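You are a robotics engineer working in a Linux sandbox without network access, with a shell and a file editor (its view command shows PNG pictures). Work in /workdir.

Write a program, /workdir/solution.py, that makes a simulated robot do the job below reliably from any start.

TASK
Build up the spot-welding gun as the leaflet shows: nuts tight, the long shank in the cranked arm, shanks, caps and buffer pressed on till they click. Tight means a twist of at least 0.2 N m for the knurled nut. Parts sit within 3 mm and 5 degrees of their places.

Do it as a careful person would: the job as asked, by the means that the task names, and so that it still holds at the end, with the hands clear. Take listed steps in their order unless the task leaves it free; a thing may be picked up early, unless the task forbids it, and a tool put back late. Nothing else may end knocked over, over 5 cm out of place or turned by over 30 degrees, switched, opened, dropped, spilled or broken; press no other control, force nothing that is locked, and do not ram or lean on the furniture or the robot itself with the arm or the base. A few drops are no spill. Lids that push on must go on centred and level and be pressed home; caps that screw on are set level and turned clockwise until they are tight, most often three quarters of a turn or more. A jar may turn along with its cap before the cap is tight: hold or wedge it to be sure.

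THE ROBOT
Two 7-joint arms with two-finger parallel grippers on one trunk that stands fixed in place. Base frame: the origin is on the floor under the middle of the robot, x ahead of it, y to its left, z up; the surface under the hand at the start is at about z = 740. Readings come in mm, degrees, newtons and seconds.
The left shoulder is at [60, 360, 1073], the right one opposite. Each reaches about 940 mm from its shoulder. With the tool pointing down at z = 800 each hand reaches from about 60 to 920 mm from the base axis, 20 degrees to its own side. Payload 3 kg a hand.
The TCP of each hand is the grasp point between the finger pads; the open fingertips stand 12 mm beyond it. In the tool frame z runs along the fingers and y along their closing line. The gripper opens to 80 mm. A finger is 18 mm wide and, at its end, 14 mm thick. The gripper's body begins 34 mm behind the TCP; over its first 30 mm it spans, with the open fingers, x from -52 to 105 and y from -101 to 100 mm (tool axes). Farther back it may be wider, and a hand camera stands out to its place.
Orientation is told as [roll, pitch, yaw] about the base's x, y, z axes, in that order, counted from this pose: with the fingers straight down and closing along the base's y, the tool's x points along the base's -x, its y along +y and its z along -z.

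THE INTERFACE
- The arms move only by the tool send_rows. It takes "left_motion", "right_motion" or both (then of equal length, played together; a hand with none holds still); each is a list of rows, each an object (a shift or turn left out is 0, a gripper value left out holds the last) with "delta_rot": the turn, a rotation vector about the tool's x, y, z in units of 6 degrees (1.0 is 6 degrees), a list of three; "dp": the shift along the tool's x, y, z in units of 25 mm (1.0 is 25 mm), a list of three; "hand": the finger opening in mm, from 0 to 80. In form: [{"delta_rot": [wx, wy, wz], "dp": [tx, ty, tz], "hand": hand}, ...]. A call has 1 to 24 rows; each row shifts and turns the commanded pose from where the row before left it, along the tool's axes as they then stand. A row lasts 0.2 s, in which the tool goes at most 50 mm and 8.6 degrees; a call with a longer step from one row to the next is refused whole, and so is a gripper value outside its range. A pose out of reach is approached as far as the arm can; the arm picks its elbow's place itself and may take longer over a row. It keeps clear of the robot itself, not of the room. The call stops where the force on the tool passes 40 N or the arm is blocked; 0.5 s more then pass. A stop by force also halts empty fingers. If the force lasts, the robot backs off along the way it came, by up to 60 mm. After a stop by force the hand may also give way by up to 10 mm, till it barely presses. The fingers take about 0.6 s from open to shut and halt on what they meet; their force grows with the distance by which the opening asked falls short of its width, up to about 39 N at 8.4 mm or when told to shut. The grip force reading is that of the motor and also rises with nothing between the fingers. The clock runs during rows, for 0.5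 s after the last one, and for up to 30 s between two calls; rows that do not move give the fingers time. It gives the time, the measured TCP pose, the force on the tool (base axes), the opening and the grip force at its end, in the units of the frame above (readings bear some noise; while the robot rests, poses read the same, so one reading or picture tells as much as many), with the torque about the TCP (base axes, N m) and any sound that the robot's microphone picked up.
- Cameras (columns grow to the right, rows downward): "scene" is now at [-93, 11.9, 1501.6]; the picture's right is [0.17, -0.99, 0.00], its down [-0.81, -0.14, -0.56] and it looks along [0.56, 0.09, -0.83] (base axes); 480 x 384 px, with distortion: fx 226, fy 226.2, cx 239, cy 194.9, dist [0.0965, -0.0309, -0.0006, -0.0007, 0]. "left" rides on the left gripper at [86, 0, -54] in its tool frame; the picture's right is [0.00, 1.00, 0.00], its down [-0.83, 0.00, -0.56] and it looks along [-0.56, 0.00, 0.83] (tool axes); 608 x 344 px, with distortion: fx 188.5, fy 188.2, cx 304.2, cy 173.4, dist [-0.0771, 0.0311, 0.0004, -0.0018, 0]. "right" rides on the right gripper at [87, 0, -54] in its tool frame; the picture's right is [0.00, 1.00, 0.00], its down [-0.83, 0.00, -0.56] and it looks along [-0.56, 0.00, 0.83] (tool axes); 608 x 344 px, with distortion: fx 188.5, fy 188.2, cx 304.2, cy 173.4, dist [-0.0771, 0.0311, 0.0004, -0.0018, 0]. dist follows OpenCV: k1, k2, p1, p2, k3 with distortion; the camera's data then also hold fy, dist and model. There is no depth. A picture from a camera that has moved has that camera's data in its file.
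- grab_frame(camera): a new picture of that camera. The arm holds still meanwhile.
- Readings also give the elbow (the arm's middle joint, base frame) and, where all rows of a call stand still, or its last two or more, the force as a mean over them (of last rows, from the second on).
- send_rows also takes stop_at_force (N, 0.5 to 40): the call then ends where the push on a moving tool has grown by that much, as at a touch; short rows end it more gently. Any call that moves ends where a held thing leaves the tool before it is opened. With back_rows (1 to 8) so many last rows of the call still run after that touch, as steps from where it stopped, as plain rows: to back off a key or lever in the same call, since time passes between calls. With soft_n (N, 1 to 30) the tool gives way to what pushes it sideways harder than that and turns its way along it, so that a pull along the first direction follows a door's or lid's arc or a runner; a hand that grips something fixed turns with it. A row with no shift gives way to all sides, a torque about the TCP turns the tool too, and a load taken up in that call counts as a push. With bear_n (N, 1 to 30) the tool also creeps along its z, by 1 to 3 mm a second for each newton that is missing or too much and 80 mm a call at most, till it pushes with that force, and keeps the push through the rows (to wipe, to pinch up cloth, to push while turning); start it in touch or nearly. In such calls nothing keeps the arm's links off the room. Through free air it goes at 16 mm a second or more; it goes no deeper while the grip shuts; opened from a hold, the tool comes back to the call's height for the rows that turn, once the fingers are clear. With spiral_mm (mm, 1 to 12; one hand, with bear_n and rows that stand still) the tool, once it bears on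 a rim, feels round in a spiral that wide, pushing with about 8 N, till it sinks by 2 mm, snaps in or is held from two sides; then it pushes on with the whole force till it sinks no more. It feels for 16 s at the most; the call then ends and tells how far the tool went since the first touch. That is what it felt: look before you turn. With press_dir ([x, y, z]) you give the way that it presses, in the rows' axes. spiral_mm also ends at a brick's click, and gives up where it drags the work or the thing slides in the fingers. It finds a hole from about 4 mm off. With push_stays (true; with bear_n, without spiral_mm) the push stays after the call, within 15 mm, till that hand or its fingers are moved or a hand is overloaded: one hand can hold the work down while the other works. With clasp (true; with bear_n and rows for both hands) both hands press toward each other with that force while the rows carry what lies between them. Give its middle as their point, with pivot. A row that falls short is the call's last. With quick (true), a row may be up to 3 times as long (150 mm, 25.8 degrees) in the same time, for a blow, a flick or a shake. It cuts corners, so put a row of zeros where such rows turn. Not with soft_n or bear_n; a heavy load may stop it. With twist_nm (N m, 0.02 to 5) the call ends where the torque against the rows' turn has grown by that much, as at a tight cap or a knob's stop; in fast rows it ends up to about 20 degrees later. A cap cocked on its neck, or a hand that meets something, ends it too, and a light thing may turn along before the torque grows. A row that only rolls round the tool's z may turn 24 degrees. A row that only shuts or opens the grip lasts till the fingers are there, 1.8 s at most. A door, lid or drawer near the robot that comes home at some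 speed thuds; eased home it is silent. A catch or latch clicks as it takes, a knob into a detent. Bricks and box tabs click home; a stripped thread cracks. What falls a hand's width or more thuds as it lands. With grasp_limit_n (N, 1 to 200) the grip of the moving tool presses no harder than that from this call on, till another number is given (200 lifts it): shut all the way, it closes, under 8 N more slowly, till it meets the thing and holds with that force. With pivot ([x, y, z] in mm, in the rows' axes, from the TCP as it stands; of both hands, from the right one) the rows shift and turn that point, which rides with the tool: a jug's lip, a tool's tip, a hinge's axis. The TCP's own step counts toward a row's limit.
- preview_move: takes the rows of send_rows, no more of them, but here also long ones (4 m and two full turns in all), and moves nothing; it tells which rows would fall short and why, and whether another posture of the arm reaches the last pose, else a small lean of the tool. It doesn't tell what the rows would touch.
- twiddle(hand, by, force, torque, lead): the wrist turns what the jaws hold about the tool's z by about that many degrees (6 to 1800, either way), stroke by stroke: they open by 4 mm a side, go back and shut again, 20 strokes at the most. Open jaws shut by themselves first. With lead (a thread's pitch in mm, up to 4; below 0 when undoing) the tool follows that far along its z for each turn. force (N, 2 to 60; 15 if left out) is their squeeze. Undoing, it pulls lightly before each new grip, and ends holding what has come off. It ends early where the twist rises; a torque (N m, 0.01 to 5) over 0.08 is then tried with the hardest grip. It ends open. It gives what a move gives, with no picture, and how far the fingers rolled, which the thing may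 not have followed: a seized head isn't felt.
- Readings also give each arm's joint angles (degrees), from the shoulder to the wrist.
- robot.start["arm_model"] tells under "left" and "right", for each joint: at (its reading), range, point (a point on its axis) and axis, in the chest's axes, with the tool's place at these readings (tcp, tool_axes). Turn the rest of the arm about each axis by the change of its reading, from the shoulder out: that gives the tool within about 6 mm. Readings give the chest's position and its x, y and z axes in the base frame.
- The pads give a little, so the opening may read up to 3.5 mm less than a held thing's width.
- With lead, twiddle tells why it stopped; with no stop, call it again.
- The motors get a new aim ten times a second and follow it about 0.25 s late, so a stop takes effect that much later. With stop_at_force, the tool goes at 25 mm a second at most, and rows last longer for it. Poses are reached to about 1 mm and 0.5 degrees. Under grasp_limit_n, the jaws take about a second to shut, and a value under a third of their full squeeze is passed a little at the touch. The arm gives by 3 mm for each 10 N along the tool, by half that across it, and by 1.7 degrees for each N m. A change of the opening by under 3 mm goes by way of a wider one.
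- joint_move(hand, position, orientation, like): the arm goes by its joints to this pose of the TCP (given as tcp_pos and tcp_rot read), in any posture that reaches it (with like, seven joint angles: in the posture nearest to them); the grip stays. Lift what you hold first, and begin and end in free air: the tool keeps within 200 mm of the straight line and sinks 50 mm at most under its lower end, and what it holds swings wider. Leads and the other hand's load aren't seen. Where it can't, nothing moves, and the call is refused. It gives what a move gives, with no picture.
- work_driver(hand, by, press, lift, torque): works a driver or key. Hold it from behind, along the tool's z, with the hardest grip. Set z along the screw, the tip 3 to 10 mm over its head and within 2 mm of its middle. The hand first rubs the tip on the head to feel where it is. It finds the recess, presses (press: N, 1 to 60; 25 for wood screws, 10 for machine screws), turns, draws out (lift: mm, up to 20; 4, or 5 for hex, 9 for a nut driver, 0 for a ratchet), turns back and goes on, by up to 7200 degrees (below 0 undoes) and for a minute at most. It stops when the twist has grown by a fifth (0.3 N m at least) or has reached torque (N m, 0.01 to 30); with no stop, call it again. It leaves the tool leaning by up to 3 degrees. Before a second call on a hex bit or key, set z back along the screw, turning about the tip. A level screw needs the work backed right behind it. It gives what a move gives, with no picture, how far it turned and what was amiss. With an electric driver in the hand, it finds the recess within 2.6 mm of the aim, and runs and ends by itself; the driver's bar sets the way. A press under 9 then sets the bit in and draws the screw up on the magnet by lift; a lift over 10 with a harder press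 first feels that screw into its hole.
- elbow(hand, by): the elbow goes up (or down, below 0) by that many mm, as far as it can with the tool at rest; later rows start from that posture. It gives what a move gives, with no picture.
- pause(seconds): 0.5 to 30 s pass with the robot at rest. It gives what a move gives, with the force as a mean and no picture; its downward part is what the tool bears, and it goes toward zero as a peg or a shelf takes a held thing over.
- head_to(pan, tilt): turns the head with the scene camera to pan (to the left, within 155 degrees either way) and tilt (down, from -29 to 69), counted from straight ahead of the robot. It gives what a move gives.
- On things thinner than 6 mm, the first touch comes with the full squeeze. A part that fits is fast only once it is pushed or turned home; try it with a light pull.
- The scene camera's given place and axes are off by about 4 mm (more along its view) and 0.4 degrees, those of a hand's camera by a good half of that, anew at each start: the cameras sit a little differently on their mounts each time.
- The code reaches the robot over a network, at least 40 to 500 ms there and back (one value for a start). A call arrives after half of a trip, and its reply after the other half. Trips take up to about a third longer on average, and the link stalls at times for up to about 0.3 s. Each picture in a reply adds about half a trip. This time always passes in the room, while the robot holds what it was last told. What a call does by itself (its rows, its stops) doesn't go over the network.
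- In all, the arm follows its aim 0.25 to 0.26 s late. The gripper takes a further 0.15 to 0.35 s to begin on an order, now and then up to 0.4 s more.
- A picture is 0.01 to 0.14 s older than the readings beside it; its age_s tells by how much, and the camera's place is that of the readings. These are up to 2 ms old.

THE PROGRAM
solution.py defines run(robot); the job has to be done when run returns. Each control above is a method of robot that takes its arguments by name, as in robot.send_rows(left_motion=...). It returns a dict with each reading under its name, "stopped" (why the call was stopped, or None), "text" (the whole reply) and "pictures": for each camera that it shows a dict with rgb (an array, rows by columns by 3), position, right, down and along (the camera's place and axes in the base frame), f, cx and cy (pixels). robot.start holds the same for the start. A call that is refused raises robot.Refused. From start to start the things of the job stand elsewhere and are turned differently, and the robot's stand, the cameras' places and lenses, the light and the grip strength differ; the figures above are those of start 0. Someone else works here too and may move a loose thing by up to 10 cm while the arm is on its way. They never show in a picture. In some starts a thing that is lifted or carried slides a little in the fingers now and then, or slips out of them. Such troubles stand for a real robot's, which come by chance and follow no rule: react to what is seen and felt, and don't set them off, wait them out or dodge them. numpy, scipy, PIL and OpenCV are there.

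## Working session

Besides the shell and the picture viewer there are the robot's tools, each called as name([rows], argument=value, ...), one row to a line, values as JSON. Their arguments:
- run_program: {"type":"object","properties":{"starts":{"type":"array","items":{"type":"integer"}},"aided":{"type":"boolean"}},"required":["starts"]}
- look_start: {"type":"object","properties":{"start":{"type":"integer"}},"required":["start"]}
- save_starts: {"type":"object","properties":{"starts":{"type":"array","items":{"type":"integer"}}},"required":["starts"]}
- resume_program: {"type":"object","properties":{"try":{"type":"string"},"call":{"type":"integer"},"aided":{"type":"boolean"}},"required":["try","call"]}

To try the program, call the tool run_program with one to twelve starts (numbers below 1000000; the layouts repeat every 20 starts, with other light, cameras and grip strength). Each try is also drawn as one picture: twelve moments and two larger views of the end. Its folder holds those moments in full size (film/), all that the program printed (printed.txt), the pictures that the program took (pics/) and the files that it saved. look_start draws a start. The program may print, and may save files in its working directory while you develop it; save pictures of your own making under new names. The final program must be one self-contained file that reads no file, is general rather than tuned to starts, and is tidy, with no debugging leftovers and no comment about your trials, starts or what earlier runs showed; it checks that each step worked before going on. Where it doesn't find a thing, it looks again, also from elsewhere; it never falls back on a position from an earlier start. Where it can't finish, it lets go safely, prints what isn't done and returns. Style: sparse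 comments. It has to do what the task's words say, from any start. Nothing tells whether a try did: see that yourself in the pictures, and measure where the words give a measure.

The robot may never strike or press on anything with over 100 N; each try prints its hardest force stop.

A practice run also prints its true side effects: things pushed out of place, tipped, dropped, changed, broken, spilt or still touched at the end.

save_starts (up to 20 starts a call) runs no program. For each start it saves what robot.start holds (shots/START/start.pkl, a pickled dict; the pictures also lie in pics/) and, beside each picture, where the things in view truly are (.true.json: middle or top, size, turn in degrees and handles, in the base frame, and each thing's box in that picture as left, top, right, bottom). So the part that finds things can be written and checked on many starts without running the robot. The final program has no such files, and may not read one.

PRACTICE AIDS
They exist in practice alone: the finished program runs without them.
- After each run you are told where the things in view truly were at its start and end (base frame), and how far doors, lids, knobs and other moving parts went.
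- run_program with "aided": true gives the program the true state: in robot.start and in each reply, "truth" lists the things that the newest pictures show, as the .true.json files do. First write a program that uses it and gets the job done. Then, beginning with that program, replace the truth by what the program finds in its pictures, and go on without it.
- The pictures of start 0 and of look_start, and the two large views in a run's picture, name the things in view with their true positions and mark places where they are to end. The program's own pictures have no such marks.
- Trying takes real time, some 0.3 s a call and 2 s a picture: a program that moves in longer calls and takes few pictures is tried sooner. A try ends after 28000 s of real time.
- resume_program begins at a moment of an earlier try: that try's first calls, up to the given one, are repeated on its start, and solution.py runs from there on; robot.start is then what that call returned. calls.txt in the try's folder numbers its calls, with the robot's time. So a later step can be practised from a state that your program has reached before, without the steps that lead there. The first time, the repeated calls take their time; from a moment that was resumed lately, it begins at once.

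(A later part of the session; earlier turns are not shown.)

```bash
cd /workdir && cat src/p_fit.py
```

```text
# ---------------------------------------------------------------- fitting the parts

PITCH = 1.25
THREAD = 7.6
RUN_IN = 9
CLICK_FORCE = 13


def bring(station, arm, step):
    """Carries the held part to just before its seat. Gives its pose when seated and how far over that to let go."""
    grip, bench = arm.load, station.bench
    for _ in range(3):
        target = bench.seat(step)
        _, pose, drop = best_way_in(grip, grip.held, target, bench.obstacles(target[:3, 3], 330, grip.part))
        if pose is None:
            break
        spin, entry = inv(target) @ pose, shift(0, 0, step.gates[0] + RUN_IN)
        planned = pose @ entry @ inv(grip.held)
        aside = 14 * planned[:3, 0] * (1, 1, 0) * (step.fixing == 'screw')
        if not station.travel(arm, shift(aside + 15 * Z) @ planned):
            break
        view = arm.look()
        grip.part.pose = view.tool @ grip.held
        station.register(view, step.host)
        if not check_hold(station, view, grip):
            arm.mishaps.append(pose @ inv(grip.held))
            break
        pose = bench.seat(step) @ spin
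        before = pose @ entry @ inv(grip.held)
        if norm(rotvec(inv(planned) @ before)) < 4:
            arm.line(shift(aside + 12 * Z) @ before)
            if arm.feel(-12 * Z) > 2 or aside.any() and arm.feel(-aside, pace=5) > 2:
                break
            arm.settle(before, 0.7, grip.held[:3, 3], pose[:3, 2])
            return pose, drop
    return None, 0


def next_spot(centre, misses):
    """The likeliest place of a hole that was expected at the centre."""
    spots = centre + level_grid(-3.5, 3.5, -3.5, 3.5, 0, 0.5)[..., :2].reshape(-1, 2)
    odds = np.exp(-0.5 * (norm(spots - centre) / 1.6) ** 2)
    for miss in misses:
        odds *= 1 - 0.9 * np.exp(-(norm(spots - miss) / 1.1) ** 4)
    return spots[odds.argmax()]


def push_on(arm, step, pose, drop, firmness):
    """Slides the held part onto its seat in short steps. It gives way sideways, and tries other spots where it sticks."""
    axes, held = pose[:3, :3], arm.load.held
    home = THREAD if step.fixing == 'screw' else drop
    # A long part tips in the fingers when it is forced.
    gentle = firmness * np.clip(170 / SHAPES[step.name].radius, 1.7, 5)
    gates, misses, pressed = [home, *step.gates], [], 0
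    centre = spot = np.zeros(2)
    rest = arm.inch()
    for _ in range(160):
        place, force = (inv(pose) @ arm.pose @ held)[:3, 3], (arm.force - rest) @ axes
        height, push = place[2], force[2]
        ahead = min([max(height - gate - 3, 0) for gate in gates if height > gate - 3] + [6])
        pressed = pressed + push / (10 if ahead else gentle) if push > (10 if ahead else gentle) else 0
        if arm.lost_load or height < (home + 0.7 if drop else home - 6) or len(misses) > 11:
            break
        if misses and height < gates[-1] - 4:
            centre, misses = spot, []
        if height < step.gates[-1] - 3 or 'snap' in arm.sounds:
            home_soon = arm.sounds[-1:] == ['snap'] if step.fixing == 'click' else height < home + 2.5
            if push > (3.5 if home_soon else 11):
                break
        elif pressed > 2:
            misses.append(place[:2])
            gates.append(height)
            spot = next_spot(centre, misses)
            arm.inch(axes @ (0, 0, 2.5 + push / 3.3), axes @ (*np.clip(spot - place[:2], -1.8, 1.8), 0))
            continue
        if norm(force[:2]) > 1.6:
            spot = place[:2] + 0.18 * force[:2]
        arm.inch(axes @ (*np.clip(0.55 * (spot - place[:2]), -1.5, 1.5), -(0.9 if push > gentle else max(ahead, 1.3))))
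    if arm.lost_load or not home - 6 < height < home + 4.5:
        return False
    arm.ease(rest, 2 if step.fixing == 'click' else 4)
    return True


def lies_flat(station, arm, pose):
    """Looks, before a long part is let go, whether it has tipped on its way down."""
    part = arm.load.part
    if part.name not in HEAVY or not check_hold(station, arm.look(), arm.load):
        return True
    return (inv(pose) @ part.pose)[2, 3] < 4 and angle_between(part.pose[:3, 2], Z) < 5


def best_hand(station, tools, width, slack, without=None):
    """The arm, pose and opening that suit best of the given (cost, pose) pairs."""
    around = station.bench.obstacles(tools[0][1][:3, 3], 300, without)
    options = []
    for cost, tool in tools:
        room, opening = room_cost(around, BENCH_LEVEL, tool, width, slack)
        options += [(cost + room + effort(arm, tool) + arm.awkwardness(tool) + arm.parked, arm, tool, opening) for arm in station.arms]
    return (cheapest(options) + [(np.inf, None, None, None)])[0][1:]


def press_home(station, part, step):
    """Presses a part along its axis with a shut fingertip till it has to have clicked. Gives the arm that did it."""
    seat = station.bench.seat(step)
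    axis, face = seat[:3, 2], apply(seat, (0, 0, part.shape.points[:, 2].max()))
    part.pose, tools = seat @ shift(0, 0, 2), []
    for yaw, lead in itertools.product(range(0, 360, 30 if axis[2] > 0.5 else 180), (8, 6.5, 5, 4, 3.2)):
        tool = tool_pose(face + lead * axis, heading(axis) + yaw)
        flank = axis @ tool[:3, 0]
        tools.append((0, tool @ shift(9 * flank, -7, 6 * abs(flank) - 12)))
    arm, tool, _ = best_hand(station, tools, 0, (0,))
    if arm is None or not station.travel(arm, shift(0, 0, 30) @ tool, 0):
        return None
    push = 0
    if come_down(arm, tool):
        rest = arm.inch()
        for _ in range(30):
            push = (arm.inch(-(0.8 if push > 1.5 else 1.4) * axis) - rest) @ axis
            if push > CLICK_FORCE or (tool - arm.pose)[:3, 3] @ axis > 15:
                break
        arm.ease(rest)
        arm.inch(1.5 * axis)
    arm.nudge(30 * Z)
    return arm if push > CLICK_FORCE else None


def click_home(station, arm, part, step):
    """A cap may seem to click when its shank does, so it is always pressed."""
    for _ in range(3):
        if arm and step.name != 'cap' and station.sounds[-1:] == ['snap']:
            break
        arm = press_home(station, part, step)
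        if station.sounds[-1:] != ['pop']:
            break
    return arm


def swing_crank(station):
    """Brings the link hole over the cylinder's eye, by shutting the fingers on the arm's end where that belongs."""
    bench = station.bench
    crank, eye = bench.fitted('cranked arm'), apply(bench.gun, (*LINK, 0))
    for attempt in range(4):
        for view in station.look_round(apply(crank.pose, (-70, 35, 20)), 170, (40 * attempt,)):
            station.register(view, crank.name)
        pivot = crank.pose[:3, 3]
        angle = wrap(heading(eye - pivot) - heading(apply(crank.pose, (*LINK, 0)) - pivot))
        if abs(angle) < 0.9:
            return
        goal = turned_about(crank.pose, pivot, Z, np.clip(angle, -6, 6))
        tools = [(0, tool_pose(apply(goal, (-174.2, 36, 18)), heading(goal[:3, 0]) + yaw)) for yaw in (0, 180)]
        arm, tool, opening = best_hand(station, tools, 24, (12 + 6.2 * min(abs(angle), 6),))
        if arm and station.travel(arm, shift(0, 0, 30) @ tool, opening):
            if come_down(arm, tool):
                arm.send([arm.aim] * 4, 21)
                arm.grip(34)
                bench.move_host(crank, goal)
            arm.nudge(30 * Z)


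def inspect(station, views, part, step, seat):
    """Checks that the part is on its seat; if not, it counts as loose again."""
    quality, pose = height_seen(views, part.shape, seat, step.gates[0])
    if gone_by(part, pose) > 2.5 or quality < 0.35:
        more = station.look_round(apply(seat, part.shape.centre), 130, (60, -60))
        views += [view.expect(station.bench.things(part)) for view in more]
        quality, pose = height_seen(views, part.shape, seat, step.gates[0])
    if quality < 0.25:
        station.find_again(part)
    elif gone_by(part, pose) < 2.8:
        return True
    part.pose = pose
    return False


def widest_sweep(arm, around, top):
    """The tool's place for turning a nut with this top, and the yaws between which the open fingers have room."""
    yaws = arm.polar(shift(top))[1] - 45 * arm.side + np.arange(-140, 141, 5)
    best = None, [0]
    for bite in (9, 6.5, 4.5, 3.5):
        place = top + (12 - bite) * Z
        free = [around.clearance(hand_bulk(34), tool_pose(place, yaw)) > 1.3 and arm.strain(tool_pose(place, yaw)) < 1 for yaw in yaws]
        sweep = max(([yaws[i] for i in group] for ok, group in itertools.groupby(range(len(yaws)), free.__getitem__) if ok),
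                    key=len, default=[])
        if len(sweep) > 1.5 * len(best[1]):
            best = place, sweep
    return best[0], best[1][-1], best[1][0]


def roll_to(arm, yaw, pace=23, **options):
    start, angle = arm.aim, arm.polar(arm.aim)[2] - yaw
    count = int(abs(angle) / pace) + 1
    return arm.send([start @ turn(Z, angle * (i + 1) / count) for i in range(count)], **options)


def tighten(station, nut, step):
    """Runs the nut down its stud stroke by stroke, and pulls it up with the full grip. Gives the arm that did it."""
    bench = station.bench

    def top(turned):
        return apply(bench.seat(step), (0, 0, 14.6 + max(THREAD - turned / 360 * PITCH, 0)))

    around = bench.obstacles(top(0), 300, nut)
    arm = min(station.arms, key=lambda a: effort(a, tool_pose(top(2000), a.polar(shift(top(0)))[1])) + a.parked / 2)
    turned, twist_wanted = 360 / PITCH * np.clip(THREAD - (nut.pose - bench.seat(step))[2, 3], 0, THREAD), 0.28
    there = stiff = tight = False
    for _ in range(40):
        place, start, end = widest_sweep(arm, around, top(turned + 280))
        if place is None:
            break
        if not there or not end - 3 < arm.polar(arm.aim)[2] < start + 3:
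            if not station.travel(arm, tool_pose(place + 22 * Z, start), 34):
                break
            if step.host != 'gun':
                station.register(arm.look(), step.host)
            place[:2], there = top(0)[:2], True
            arm.feel(place + Z - arm.aim[:3, 3])
            arm.settle(tool_pose(place + Z, start), 0.6)
        else:
            roll_to(arm, start)
            arm.line(tool_pose(place + Z, start))
        arm.send([arm.aim, shift(-Z) @ arm.aim], 0 if stiff else 19)
        if abs(arm.gap - 24.3) > 2.7:
            break
        if stiff:
            tight, stiff = not roll_to(arm, max(end, start - 46), 2, twist_nm=twist_wanted), False
            twist_wanted = max(twist_wanted - 0.035, 0.21)
        else:
            stiff = not roll_to(arm, end, twist_nm=0.15)
            twist_wanted = twist_wanted if stiff else 0.28
        turned += start - arm.polar(arm.pose)[2]
        arm.send([arm.aim], 34)
        if tight:
            break
    arm.grip(34)
    arm.nudge(35 * Z)
    return arm if tight else None


def make_fast(station, arm, part, step):
    """Tightens or presses a part that is on its seat, and checks it."""
    seat = station.bench.seat(step)
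    if step.fixing:
        arm = tighten(station, part, step) if step.fixing == 'screw' else click_home(station, arm, part, step)
        if arm is None:
            station.find_again(part)
            return False
    part.pose = seat
    if not inspect(station, [station.glance(arm, part)] if arm else [], part, step, seat):
        return False
    part.step = step
    return True


def fit_part(station, arm, step):
    grip = arm.load
    for firmness in (1, 2):
        pose, drop = bring(station, arm, step)
        if pose is None:
            break
        station.sounds.clear()
        if not push_on(arm, step, pose, drop, firmness) or not lies_flat(station, arm, pose):
            arm.mishaps.append(pose @ inv(grip.held))
            if arm.lost_load:
                break
            way_out = max(step.gates[0] + RUN_IN - (inv(pose) @ arm.pose @ grip.held)[2, 3], 1)
            if arm.feel(way_out * pose[:3, 2], 14) < RUN_IN:
                continue
        let_go(arm)
        return make_fast(station, arm, grip.part, step)
    if still_held(station, arm):
        set_down(station, arm, station.bench.seat(step))
    return False


def on_seat(part, step, seat):
    """Whether a loose part has come to lie on its seat, or so near that it only has to be made fast."""
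    *aside, height = apply(inv(seat), part.centre) - part.shape.centre
    slack = {None: 2.8, 'screw': THREAD + 3, 'click': step.gates[0] - 2}[step.fixing]
    facing = (inv(seat) @ part.pose).diagonal()
    return np.hypot(*aside) < 3 and -3 < height < slack and facing[2] > 0.99 and (part.name in ROUND or abs(facing[0]) > 0.997)


def build(station, step):
    bench = station.bench
    bench.step = step
    for attempt in range(12):
        if step.name in ('small bush', 'pin'):
            swing_crank(station)
        if not bench.loose(step.name):
            station.search(step.name, bench.tray[:3, 3])
        target, parts = bench.seat(step), bench.loose(step.name)
        if not parts:
            raise Unfinished(f'the {step.name} is nowhere to be seen')
        there = [part for part in parts if on_seat(part, step, target)]
        if there and attempt % 4 < 3:
            if make_fast(station, None, there[0], step):
                return
            continue
        cost, action = choose(bench, station.arms, [part for part in parts if part.strayed], target)
        if cost == np.inf:
            cost, action = choose(bench, station.arms, [part for part in parts if not part.strayed], target)
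        if cost == np.inf:
            raise Unfinished(f'the hands cannot get at the {step.name}')
        if action[0] == 'drag':
            drag(station, *action[1:])
        elif take(station, action[1]):
            if action[0] == 'relay':
                set_down(station, action[1].arm, target)
            elif fit_part(station, action[1].arm, step):
                return
    raise Unfinished(f'the {step.name} would not go on')


def run(robot):
    station, to_do = Station(robot), list(STEPS)
    try:
        station.survey()
        while to_do:
            build(station, to_do[0])
            to_do.pop(0)
    except (Unfinished, robot.Refused) as trouble:
        print(f'Stopped: {trouble}. Not fitted: {", ".join(step.name for step in to_do)}.')
    for arm in station.arms:
        if arm.load:
            arm.feel((BENCH_LEVEL - arm.pose[2, 3]) * Z, 3)
            let_go(arm)
        station.park(arm)
```

```bash
cd /workdir && cat hook.py fake.py dry.py dev.py lg.py sp.py sub.py
```

```text
import pickle,time,traceback,sys
np.set_printoptions(precision=1,suppress=True,linewidth=170)
LOG=open('log.txt','w'); T0=time.time(); SP=[None]; ITEMS={}; QUIET=[0]
def log(*a): print(*a,file=LOG,flush=True)
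def r1(v): return str(np.round(np.asarray(v,float),1).tolist()).replace(', ',' ')
class Spy:
    def __init__(s,r): s.r=r; s.start=r.start; s.Refused=r.Refused; s.n=0; s.pics=0; s.clock=0; SP[0]=s
    def __getattr__(s,name):
        def f(**k):
            o=getattr(s.r,name)(**k); s.n+=1
            if name!='grab_frame':
                h=k.get('hand') or ('left' if 'left_motion' in k else 'right'); s.clock=o['clock']
                extra={a:str(b)[:200] for a,b in o.items() if not a.startswith(('left','right','chest','head','text','pictures','clock','stops so','truth','stopped in','arm_model')) and b}
                extra.update({a:str(b)[:200] for a,b in o.items() if a.startswith(('the left','the right')) and b})
                log(f"    [{s.n}] {h[0]} {name if name!='send_rows' else len(k[h+'_motion'])} {({a:b for a,b in k.items() if 'motion' not in a and a not in('hand','press_dir')}) or ''} t{o['clock']} {o[h+'_tcp_pos']} r{o[h+'_tcp_rot']} F{o[h+'_force']} M{o[h+'_moment']} gap {o[h+'_finger_gap']} gf {o[h+'_gripper_force']} q{[round(q) for q in o[h+'_joint angles']]} {extra or ''}".replace(', ',' '))
            else: s.last=o['pictures'][k['camera']]; s.truth=o.get('truth') or []; s.truth=s.truth.get('things',[]) if isinstance(s.truth,dict) else s.truth
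            if name=='grab_frame' and k['camera']=='scene': pickle.dump(s.last,open(f'scene{s.n}.pkl','wb'))
            return o
        return f
_look=Arm.look
def look(self):
    v=_look(self); r=self.robot; r.pics+=1; v.number=r.pics; log(f'    [{r.n}] pic {r.pics} {self.name}')
    pic=dict(r.last); pic['rgb']=cv2.imencode('.jpg',np.asarray(pic['rgb'],np.uint8),[1,97,cv2.IMWRITE_JPEG_SAMPLING_FACTOR,cv2.IMWRITE_JPEG_SAMPLING_FACTOR_444])[1]
    b=ST[0].bench
    pickle.dump(dict(truth=r.truth,pic=pic,arm=self.name,tool=v.tool,gap=self.gap,mount=self.mount,bias=self.bias.copy(),balance=self.balance,bench=state(ST[0]) if b.outline else None),open(f'p{r.pics:03d}.pkl','wb'))
    return v
Arm.look=look
ST=[None]
def state(st): return dict(gun=st.bench.gun,tray=st.bench.tray,leaflet=st.bench.leaflet,outline=st.bench.outline.points,parts=[(p.name,p.pose,0,p.step is not None) for p in st.bench.parts],arms={a.name:(a.mount,a.bias,a.balance) for a in st.arms},load={a.name:(a.load.part.name,a.load.held) for a in st.arms if a.load})
def wrap_(owner,name,before=None,after=None,quiet=False):
    f=getattr(owner,name) if owner else globals()[name]
    def g(*a,**k):
        c=before(*a,**k) if before else None
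        QUIET[0]+=quiet
        try: o=f(*a,**k)
        finally: QUIET[0]-=quiet
        if after: after(o,c,*a,**k)
        return o
    if owner: setattr(owner,name,g)
    else: globals()[name]=g
def desc(g): return '%s%d/%d y%d'%(g.arm.name[0].upper(),np.degrees(np.arcsin(g.tool[2,0])),np.degrees(np.arcsin(g.tool[2,1])),heading(g.tool[:3,1])-90)
def tru(name,T):
    c=apply(T,SHAPES[name].centre); w=name.split()
    ts=[t for t in getattr(SP[0],'truth',[]) if 'centre' in t and all(x in t['name'].split() for x in w)]
    if not ts: return ''
    t=min(ts,key=lambda t:norm(t['centre']-c)); return ' <T%s t%d%s>'%(r1(t['centre']-c),t.get('tilt',0),'' if name in ROUND else ' y%.0f'%wrap(t['yaw']-heading(T[:3,0]),180))
def pd(p): return '%s %s t%d'%(p.name,r1(p.centre),angle_between(p.pose[:3,2],Z))+tru(p.name,p.pose)
def keep(views,name,T):
    for v in views: ITEMS.setdefault(v.number,[]).append((name,T,v.T))
    pickle.dump(ITEMS,open('items.pkl','wb'))
def _sv(o,c,st): pickle.dump(state(st),open('survey.pkl','wb')); log('SURVEY gun',r1(st.bench.gun[:3,3]),'missing',st.missing(),'cpu',round(time.process_time()))
wrap_(Station,'survey',lambda st:ST.__setitem__(0,st),_sv,True)
wrap_(None,'build',lambda st,s:log(f'STEP {[x is s for x in STEPS].index(True)} {s.name} t{SP[0].clock} pic{SP[0].pics}'))
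wrap_(None,'choose',lambda *a:time.process_time(),lambda o,c,*a:log(' choose %.1f'%o[0],o[1] and o[1][0],o[1] and (desc(o[1][1])+' '+pd(o[1][1].part) if o[1][0]!='drag' else r1(o[1][4][:2,3])),'%.0fs'%(time.process_time()-c)))
def _rf(o,c,views,name,T,doubt):
    if not QUIET[0]: keep(views,name,o[0]); log('  %s p%d q%.2f off'%(sys._getframe(2).f_code.co_name,views[0].number,o[1]),r1(apply(o[0],SHAPES[name].centre)-apply(T,SHAPES[name].centre)),'%.1f'%rotvec(o[0]@inv(T))[2],tru(name,o[0]))
wrap_(None,'refined',None,_rf)
wrap_(Station,'review',lambda st,*a:list(st.bench.parts),lambda o,c,st,views,*a:log(' !review',len(views),'last p%d'%views[-1].number,'forgot',[pd(p) for p in c if p not in st.bench.parts],'found',[pd(p) for p in st.bench.parts if p not in c],'missing',st.missing()),True)
wrap_(Station,'search',lambda st,n,p:log(' !search',n,r1(p)))
wrap_(Station,'travel',None,lambda o,c,st,a,g,*x:o or log(' !travel failed',a.name,r1(g[:3,3]),r1(a.pose[:3,3]),a.reply['stopped']))
def _rg(o,c,st,v,s):
    hp=st.bench.gun if s.host=='gun' else st.bench.fitted(s.host).pose; h=inv(st.bench.gun)@hp
    if s.host!='gun': keep([v],s.host,hp)
    log('  register p%d'%v.number,r1(v.arm.bias-c),'' if s.host=='gun' else 'host %s %.1f'%(r1(h[:3,3]),heading(h[:3,0])))
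wrap_(Station,'register',lambda st,v,s:v.arm.bias,_rg)
def _ch(o,c,st,v,g):
    d=inv(c)@g.held; keep([v],g.part.name,v.tool@g.held); m=norm(apply(g.held,g.part.shape.centre)-apply(c,g.part.shape.centre))
    if not o or m>1.2: log(' !hold',o,r1(apply(g.held,g.part.shape.centre)-apply(c,g.part.shape.centre)),r1(rotvec(g.held@inv(c))),tru(g.part.name,v.tool@g.held))
wrap_(None,'check_hold',lambda st,v,g:g.held,_ch)
wrap_(None,'take',None,lambda o,c,st,g:log('  take gap %.1f/%.1f'%(g.arm.gap,g.width)) if o else log(' !take failed'))
wrap_(None,'bring',None,lambda o,c,st,a,s:o[0] is None and log(' !bring failed gap',a.gap))
def _po(o,c,a,s,pose,drop):
    e=(a.pose@a.load.held-pose)[:3,3]@ST[0].bench.gun[:3,:3]
    log('  push' if o else ' !push failed','calls',SP[0].n-c,'at',r1(e),'drop',drop,'pecks',len(PECK),'spirals',SPI[0],a.sounds,'pitch %.0f'%angle_between(a.pose[:3,2],-Z)); SPI[0]=0; PECK.clear()
SPI=[0]; PECK=[]
wrap_(Arm,'send',lambda a,p,g=None,**k:SPI.__setitem__(0,SPI[0]+('spiral_mm' in k)))
wrap_(None,'push_on',lambda *a:SP[0].n,_po)
def _hs(o,c,views,part,seated,slide): keep(views,part.name,seated@shift(0,0,o[0])); log('  seen' if len(views)==1 else ' !seen',[v.number for v in views],'h%.1f q%.2f'%o,tru(part.name,seated))
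wrap_(None,'height_seen',None,_hs)
TURN=[]
def _rt(o,c,a,yaw,pace=23,**k):
    if k: TURN.append('%d%s'%(c-a.polar(a.pose)[2],('' if o else '*')+('' if pace>3 else '#%.2f'%a.reply[a.name+'_moment'][2])))
wrap_(None,'roll_to',lambda a,*x,**k:a.polar(a.aim)[2],_rt)
wrap_(None,'tighten',lambda *a:TURN.clear(),lambda o,c,*a:log('  tighten' if o else ' !tighten failed',o and o.name,sum(int(t.split('*')[0].split('#')[0]) for t in TURN),' '.join(TURN[-4:]),len(TURN)))
wrap_(Arm,'steer',None,lambda o,c,*a:PECK.append(1))
wrap_(None,'set_down',lambda *a:log(' !set_down'))
_run=run
def run(robot):
    r=Spy(robot)
    try: _run(r)
    except Exception: log(traceback.format_exc()); print(traceback.format_exc()[-600:])
    log(*s)
"a crude stand-in for the robot, to try the program's logic offline: python fake.py START [fault=step ...]"
from dry import *
import os
COL={'bench':(61,70,80),'steel':(120,120,120),'white':(215,215,215),'silver':(165,165,165),'grey':(105,105,105),'black':(30,30,30),'copper':(149,100,74),'brass':(139,120,66),'red':(136,50,50),'green':(55,90,56),None:(45,45,45)}
BOR={'nut':[(0,0,4.9)],'washer':[(0,0,6.8)],'sleeve':[(0,0,6.6)],'large bush':[(0,0,6.4)],'small bush':[(0,0,4.5)],'side plate':[(-32,0,6.5),(32,0,6.5)],'cranked arm':[(0,0,9.6),(8,62,6.5)],'shunt':[(0,0,4.8),(-97.7,85.9,4.8)],'clamp plate':[(-22,0,3.8),(0,0,5),(22,0,3.8)],'straight arm':[(-22,0,3.8),(0,0,5),(22,0,3.8)]}
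BOR={id(SHAPES[k]):v for k,v in BOR.items()}
class Fake:
    class Refused(Exception): pass
    def __init__(s,k,faults):
        s.b,_=bench_for(k); s.start=pickle.load(open(f'/workdir/shots/{k}/start.pkl','rb')); s.state={a:b for a,b in s.start.items() if a!='pictures'}
        s.T={a.name:a.pose for a in fake_arms(k)}; s.held={}; s.faults=faults; s.turned=0; s.k=0; s.rays={}; s.cam={}; s.rng=np.random.default_rng(k)
        for n in s.T:
            v=View(s.start['pictures'][n]); s.cam[n]=inv(s.T[n])@v.T
    def seat(s): return s.b.seat(STEPS[s.k])
    def over(s,P):
        if s.k>19: return None
        l=(inv(s.seat())@P)[:3,3]
        if STEPS[s.k].name in TWO_WAY|ROUND or 1: return l[2] if norm(l[:2])<3 and -9<l[2]<STEPS[s.k].slide+1 else None
    def drop(s,p,d=(0,0,0)):
        t=angle_between(p.pose[:3,2],Z); r=min(RESTS.get(p.name,(0,)),key=lambda r:abs(r-t))
        if p.name in ROUND: p.pose=shift(p.centre*(1,1,0)+(0,0,740)+d)@standing(p.name,(r,heading(p.pose[:3,2])+90))
        else: p.pose=on_bench(p.shape,at(*(p.pose[:3,3]+d),heading(p.pose[:3,0])))
    def fault(s,n):
        if s.faults.get(n)==s.k: s.faults.pop(n); print('FAULT',n); return True
    def send_rows(s,left_motion=None,right_motion=None,**o):
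        h='left' if left_motion else 'right'; rows=left_motion or right_motion; stop=heard=None; assert 0<len(rows)<25
        for r in rows:
            d,w=25*np.array(r['dp']),6*np.array(r['delta_rot'])
            if norm(d)>50 or norm(w)>(24 if norm(w[:2])<1e-3 and norm(d)<1e-3 else 8.6): raise s.Refused(f'row {d} {w}')
        if 'spiral_mm' in o: rows=[{'dp':np.array(o['press_dir']),'delta_rot':[0,0,0]}]*2
        for r in rows:
            d,w=25*np.array(r['dp']),6*np.array(r['delta_rot']); A=s.T[h]; B=A@shift(d)@turn(w); n=int(norm(d))+1; s.state['clock']+=0.2
            for i in range(n):
                T=between(A,B,(i+1)/n); p,H=s.held.get(h,(None,None))
                if p and norm(d)+norm(w)>0.01:
                    z,z0=s.over(T@H),s.over(p.pose); st=STEPS[min(s.k,19)]
                    if z is not None and z0 is not None and z<z0-0.01 and 'twist_nm' not in o and z<(THREAD-s.turned/288 if st.fixing=='screw' else 3 if st.fixing=='click' and 'bear_n' not in o else 0):
                        stop='touch'; heard='snap' if st.fixing=='click' and 'bear_n' in o else None; break
                    if apply(T@H,p.shape.points)[:,2].min()<min(739.8,p.floor-0.01): stop='touch'; break
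                    if 'twist_nm' in o:
                        if s.turned>2150+(25 if o['twist_nm']>.2 else 0): stop='twist'; s.turned+=1000*(o['twist_nm']>.2); break
                        s.turned+=w[2]/n
                    p.pose=T@H
                    if T[2,3]>800 and norm(p.centre[:2]-apply(s.b.gun,(0,-20,0))[:2])>210 and norm(d[:2])>5:
                        if s.fault('drop'): s.drop(p,(-15,10,0)); del s.held[h]; s.state[h+'_finger_gap']=0; stop='left'; s.T[h]=T; break
                    if T[2,3]>800 and norm(d[:2])>5 and s.fault('slide'): s.held[h]=p,shift(0,0,4)@H
                elif not p and s.state[h+'_finger_gap']<5:
                    tip=apply(T,(0,5,12)); q=[q for q in s.b.loose() if q.shape.distance(apply(inv(q.pose),[tip-(0,0,1.5 if 'bear_n' in o else 0)]))[0]<0]
                    if q and 'bear_n' in o: q[0].pose=shift((T-s.T[h])[:3,3])@q[0].pose
                    elif q and T[2,3]<s.T[h][2,3]: stop='touch'; break
                s.T[h]=T
            if stop: break
            if 'hand' in r:
                g=r['hand']; p,H=s.held.get(h,(None,None)); T=s.T[h]
                if p and g>s.state[h+'_finger_gap']+1:
                    del s.held[h]; z=s.over(p.pose); st=STEPS[s.k]
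                    if z is None: s.drop(p)
                    elif st.fixing=='screw' and s.turned<3000: p.pose=s.seat()@shift(0,0,THREAD-s.turned/288)
                    else:
                        p.pose=s.seat(); p.step=st; s.k+=1; s.turned=0
                        if s.fault('move'):
                            for q in s.b.loose(STEPS[s.k].name)[:1]: q.pose=shift(-75,-30,0)@q.pose; q.pose=on_bench(q.shape,q.pose,748) if q.floor>742 else q.pose
                if h not in s.held:
                    s.state[h+'_finger_gap']=g
                    for q in s.b.loose():
                        for pt,_,wd,_,_ in HOLDS[q.name]:
                            l=apply(inv(T)@q.pose,pt)
                            if h not in s.held and g<wd and abs(l[0])<4 and abs(l[1])<4 and -2<l[2]<13:
                                q.pose=shift(-l[1]*T[:3,1]*(1,1,0))@q.pose; s.held[h]=q,inv(T)@q.pose; s.state[h+'_finger_gap']=wd-0.8
        T=s.T[h]; s.state['clock']=round(s.state['clock']+0.8,1); s.state[h+'_tcp_pos']=T[:3,3].round(1).tolist()
        s.state[h+'_tcp_rot']=Rotation.from_matrix(T[:3,:3]@DOWN[:3,:3].T).as_euler('xyz',True).round(2).tolist()
        if stop: s.T[h]=shift(s.state[h+'_tcp_pos']); s.T[h][:3,:3]=Rotation.from_euler('xyz',s.state[h+'_tcp_rot'],degrees=True).as_matrix()@DOWN[:3,:3]
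        return {**s.state,'stopped':stop,'heard':heard}
    def elbow(s,**k): return {**s.state,'stopped':None}
    def grab_frame(s,camera):
        pic=dict(s.start['pictures'][camera]); v=View(pic); things=s.b.things()
        if camera!='scene':
            v.T=s.T[camera]@s.cam[camera]; things=things+[(hand_shape(round(s.state[camera+'_finger_gap'])+1),s.T[camera])]
            pic.update(position=v.T[:3,3].tolist(),right=v.T[:3,0],down=v.T[:3,1],along=v.T[:3,2])
        if camera not in s.rays: s.rays[camera]=lens_rays(tuple(2*v.size),tuple(2*v.f),tuple(2*v.c+0.5),tuple(v.dist))
        rays=s.rays[camera]; W=rays@v.T[:3,:3].T; depth=(740-v.eye[2])/np.minimum(W[:,2],-.01); P=v.eye+W*depth[:,None]
        lo,hi=s.b.outline.points.min(0),s.b.outline.points.max(0); img=np.where(((P>lo)&(P<hi)).all(1)[:,None],np.array(COL['bench'],'f4'),np.float32(50))
        for shape,T in things:
            S=inv(T)@v.T; c=apply(inv(S),shape.centre); near=np.flatnonzero(rays@c>np.sqrt(max(c@c-shape.radius**2,0))-1e3*(norm(c)<shape.radius)); R=rays[near]@S[:3,:3].T
            for so in shape.solids:
                e=so.entry(S[:3,3],R); k=np.flatnonzero(e<depth[near]); Q=S[:3,3]+R[k]*e[k,None]
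                N=so.planes[(so.planes[:,:3]@Q.T+so.planes[:,3:]).argmax(0),:3]; sh=0.75+0.25*(N@T[:3,:3].T@(0.3,0.4,1))
                for x,y,r in BOR.get(id(shape),[]): sh[(norm(Q[:,:2]-(x,y))<r)&(abs(N[:,2])>.9)]*=0.5
                depth[near[k]]=e[k]; img[near[k]]=sh[:,None]*COL['white' if shape is LEAFLET else so.paint]
        pic['rgb']=img.reshape(v.size[1],v.size[0],3).astype(np.uint8)
        return {'pictures':{camera:pic}}
if __name__=='__main__':
    k=int(sys.argv[1]); r=Fake(k,{a.split('=')[0]:int(a.split('=')[1]) for a in sys.argv[2:]}); d=f'runs/f{k}'; os.system(f'rm -rf {d}'); os.makedirs(d); os.chdir(d)
    ns={}; exec(compile(''.join(open(f).read() for f in sorted(glob.glob('/workdir/src/[a-y]_*.py'))+['/workdir/hook.py']),'/workdir/solution.py','exec'),ns); ns['run'](r); print('fitted',r.k)
from lay import *
import glob
def bench_for(s):
    b,L,R=layout(s); gx,gy=b.gun[:2,3]
    f=glob.glob(f'/workdir/runs/0[01][09]_start{s}/survey.pkl')
    if f:
        d=pickle.load(open(f[-1],'rb'))
        if len(d['parts'])==20:
            b=Bench(d['gun'],d['tray'],d['leaflet']); b.parts=[Part(n,T) for n,T,_,_ in d['parts']]
    b.outline=Solid(box(gx-276,gx+430,gy-620,gy+660,0,2000),edges=False)
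    return b,(L,R)
def desc(g): return '%s%d/%d'%(g.arm.name[0].upper(),np.degrees(np.arcsin(g.tool[2,0])),np.degrees(np.arcsin(g.tool[2,1])))
def dry(s,upto=20,loud=False):
    b,arms=bench_for(s); o=[]; t=time.time()
    for k,st in enumerate(STEPS[:upto]):
        target=b.seat(st)
        for tries in range(5):
            ps=b.loose(st.name); t1=time.time()
            c,a=choose(b,arms,ps,target); dt=time.time()-t1; slow=' %.0fs'%dt if dt>5 else ''
            if a is None or c==np.inf: o.append(f'**{k} {st.name} FAIL**'); p=ps[0]; break
            if a[0]=='fit':
                p=a[1].part
                if c>6.5 or loud: o.append(f'{k} {st.name} {c:.1f} {desc(a[1])}{slow}')
                break
            if a[0]=='relay':
                g=a[1]; p=g.part; c2,T,rest=best_set_down(b,arms,g,g.held,target,lambda:onward_cost(b,arms,p,target)); p.pose=rest
                o.append(f'{k} {st.name} relay {c:.1f} {desc(g)} t{angle_between(T[:3,2],Z):.0f}{slow}')
            else:
                p=a[1]; p.pose=a[4]@p.pose; o.append(f'{k} {st.name} drag {c:.1f} {a[2].name[0]} {a[4][:2,3].round().astype(int).tolist()}{slow}')
        else: o.append('**LOOP**')
        p.pose=target; p.step=st
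    print(s,'%.0fs'%(time.time()-t),' | '.join(o),flush=True); return b,arms
if __name__=='__main__':
    for s in sys.argv[1:]: dry(int(s))
import glob as _g,pickle,json,sys,time
for _f in sorted(_g.glob('/workdir/src/[a-y]_*.py')): exec(compile(open(_f).read(),_f,'exec'))
from tl import load,save,sheet,zoom,gam,pk,grid
np.set_printoptions(precision=2,suppress=True,linewidth=170)
def overlay(view,items,s=4,box=None,others=(),g=0.7,pad=14):
    pts=[]
    for shape,T in items:
        idx=seen_edges(view,shape,T,others,5000); pts.append(view.project(apply(T,shape.P[idx])))
    allp=np.vstack(pts)
    if box is None:
        if not len(allp): return np.zeros((10,10,3),np.uint8)
        box=np.r_[np.maximum(allp.min(0)-pad,0),np.minimum(allp.max(0)+pad,view.size)].astype(int)
    im=gam(zoom(np.clip(view.img,0,255).astype(np.uint8),s,list(box)),g)
    for k,uv in enumerate(pts):
        for p in (uv-box[:2]+.5)*s-.5: cv2.circle(im,(int(p[0]*8),int(p[1]*8)),8,[(0,255,0),(0,255,255),(255,0,255),(255,255,0)][k%4],-1,cv2.LINE_AA,3)
    return im
def lastrun(): return sorted(_g.glob('/workdir/runs/0*'))[-1].split('/')[-1]
def kept(run,i):
    tag,d,gap,items=pk(run,i); v=View.__new__(View); v.__dict__.update(d); v.img=v.img.astype(np.float32)
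    v.masks=[(hand_shape(round(gap)+1),v.tool)]; return tag,v,items
def show(run,ids=None,cols=4,s=3,box=(224,130,384,290),name='v/a.png'):
    ids=ids or range(1,1+len(_g.glob(f'/workdir/runs/{run}/p[0-9]*.pkl'))); ims=[];lab=[]
    for i in ids:
        tag,v,items=kept(run,i); ims.append(overlay(v,[(SHAPES[n],T) for n,T in items],s,np.array(box))); lab.append(f'{i} {tag}')
    sheet(ims,cols,name,lab)
class FakeArm:
    def __init__(s,n): s.name=n; s.mount=np.eye(4); s.bias=np.zeros(3); s.balance=None
def rec(run,i,raw=False):
    d=pickle.load(open(f'/workdir/runs/{run}/p{i:03d}.pkl','rb')); pic=dict(d['pic']); pic['rgb']=cv2.imdecode(pic['rgb'],1)
    pic['position']=np.array(pic['position'])+d['bias']
    v=View(pic,d['mount']); v.tool=d['tool']; v.gap=d['gap']; v.masks=[(hand_shape(round(d['gap'])+1),v.tool)]; v.hand=d['arm']; v.balance=d['balance']; v.number=i
    return v
def npics(run): return len(_g.glob(f'/workdir/runs/{run}/p[0-9]*.pkl'))
def restore(run,i):
    "the bench as the program knew it at picture i (0: after the survey)"
    d=pickle.load(open(f'/workdir/runs/{run}/survey.pkl','rb')) if not i else pickle.load(open(f'/workdir/runs/{run}/p{i:03d}.pkl','rb'))['bench']
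    b=Bench(d['gun'],d['tray'],d['leaflet']); b.outline=Solid(d['outline'],edges=False); b.parts=[]; b.load=d.get('load')
    for n,T,_,f in d['parts']:
        p=Part(n,T); b.parts.append(p)
        if f: p.step=min((s for s in STEPS if s.name==n),key=lambda s:norm((b.gun@({'gun':np.eye(4),'straight arm':STEPS[0].seat,'cranked arm':STEPS[6].seat}[s.host])@s.seat-T)[:3,3]))
    return b
def shots(run,ids,s=3,cols=4,box=None,name='v/a.png',g=0.7,size=(160,140),plain=False):
    "crops with the poses that the program fitted"
    I=pickle.load(open(f'/workdir/runs/{run}/items.pkl','rb')); ims=[]
    for i in ids:
        v=rec(run,i); it=I.get(i,[])[-2:]
        if it: v.T=it[-1][2]
        c=v.project(apply(it[-1][1],SHAPES[it[-1][0]].centre)) if it else v.size/2
        lo=np.clip(c-np.array(size)/2,0,v.size-size).astype(int); bx=np.array(box) if box else np.r_[lo,lo+size]
        ims.append(overlay(v,[(SHAPES[n],T) for n,T,_ in it],s,bx,g=g) if it and not plain else gam(zoom(np.clip(v.img,0,255).astype(np.uint8),s,list(bx)),g))
    sheet(ims,cols,name,[str(i) for i in ids])
"python lg.py RUNPREFIX [a] : trouble lines only;  python lg.py RUN STEP [v] : one step in full"
import sys,glob,re
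fs=sorted(glob.glob(f'/workdir/runs/{sys.argv[1]}*/log.txt'))
for f in fs:
    L=open(f).read().split('\n'); step=None; shown=None; a=sys.argv[2:]
    if a and a[0][0].isdigit():
        ks=[int(x) for x in a[0].split(',')]
        for l in L:
            if l.startswith('STEP'): step=int(l.split()[1])
            if step in ks and (len(a)>1 or not l.startswith('    [')):
                l=re.sub(r"the force on the tool changed by as much as was asked[^\"]*","touch",l).replace("; the commanded pose is now the measured one","")
                print(re.sub(r"'stopped': .stopped in ","",l)[:330])
        continue
    print('==',f.split('/')[-2])
    tb=False
    for l in L:
        if l.startswith('STEP'): step=l
        tb=(tb or l.startswith('Traceback')) and not l.startswith('END')
        if tb: continue
        if l.startswith((' !','SURVEY','END')) or (l.startswith(' choose') and ' fit ' not in l) or (a and not l.startswith(('    [','STEP'))):
            if step!=shown and not l.startswith('END'): print(step); shown=step
            print(l[:230])
    if any(l.startswith('Traceback') for l in L): print('\n'.join([l for l in L if l.strip()][-8:-1]))
    if not any(l.startswith('END') for l in L): print('... at',step)
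"raw calls of the insertions of a step: python sp.py RUN STEP"
import sys,glob,re
for spec in sys.argv[1:]:
    run,k=spec.split(':'); f=glob.glob(f'/workdir/runs/{run}*/log.txt')[0]; step=None; buf=[]; print('--',spec)
    for l in open(f).read().split('\n'):
        if l.startswith('STEP'): step=l.split()[1]
        if step!=k: continue
        if l.startswith('  check_hold'): buf=[]
        buf.append(l)
        if l.startswith(('  push',' !push')):
            i=[j for j,b in enumerate(buf) if 'stop_at_force' in b]; i=max(0,len(buf)-int(__import__('os').environ.get('N',8)))
            for b in buf[i:]:
                b=re.sub(r"the force on the tool changed by as much as was asked[^\"]*","touch",b).replace("; the commanded pose is now the measured one","")
                b=re.sub(r"'stopped': .stopped in row \d+ \(\w+ hand\): ","",b); b=re.sub(r" gf [\d.]+ q\[[^]]*\]| t[\d.]+","",b); b=b.replace("'stop_at_force'","saf").replace("it sank and bears again or is held from two sides","sank")
                print(b.strip()[:300])
def sub(f,a,b):
    f='/workdir/'+f; t=open(f).read(); assert t.count(a)==1,(f,a,t.count(a)); open(f,'w').write(t.replace(a,b))
def between(f,a,z,b):
    f='/workdir/'+f; t=open(f).read(); assert t.count(a)==1,(f,a,t.count(a)); i=t.index(a); j=t.index(z,i+1) if z else len(t); open(f,'w').write(t[:i]+b+t[j:])
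```

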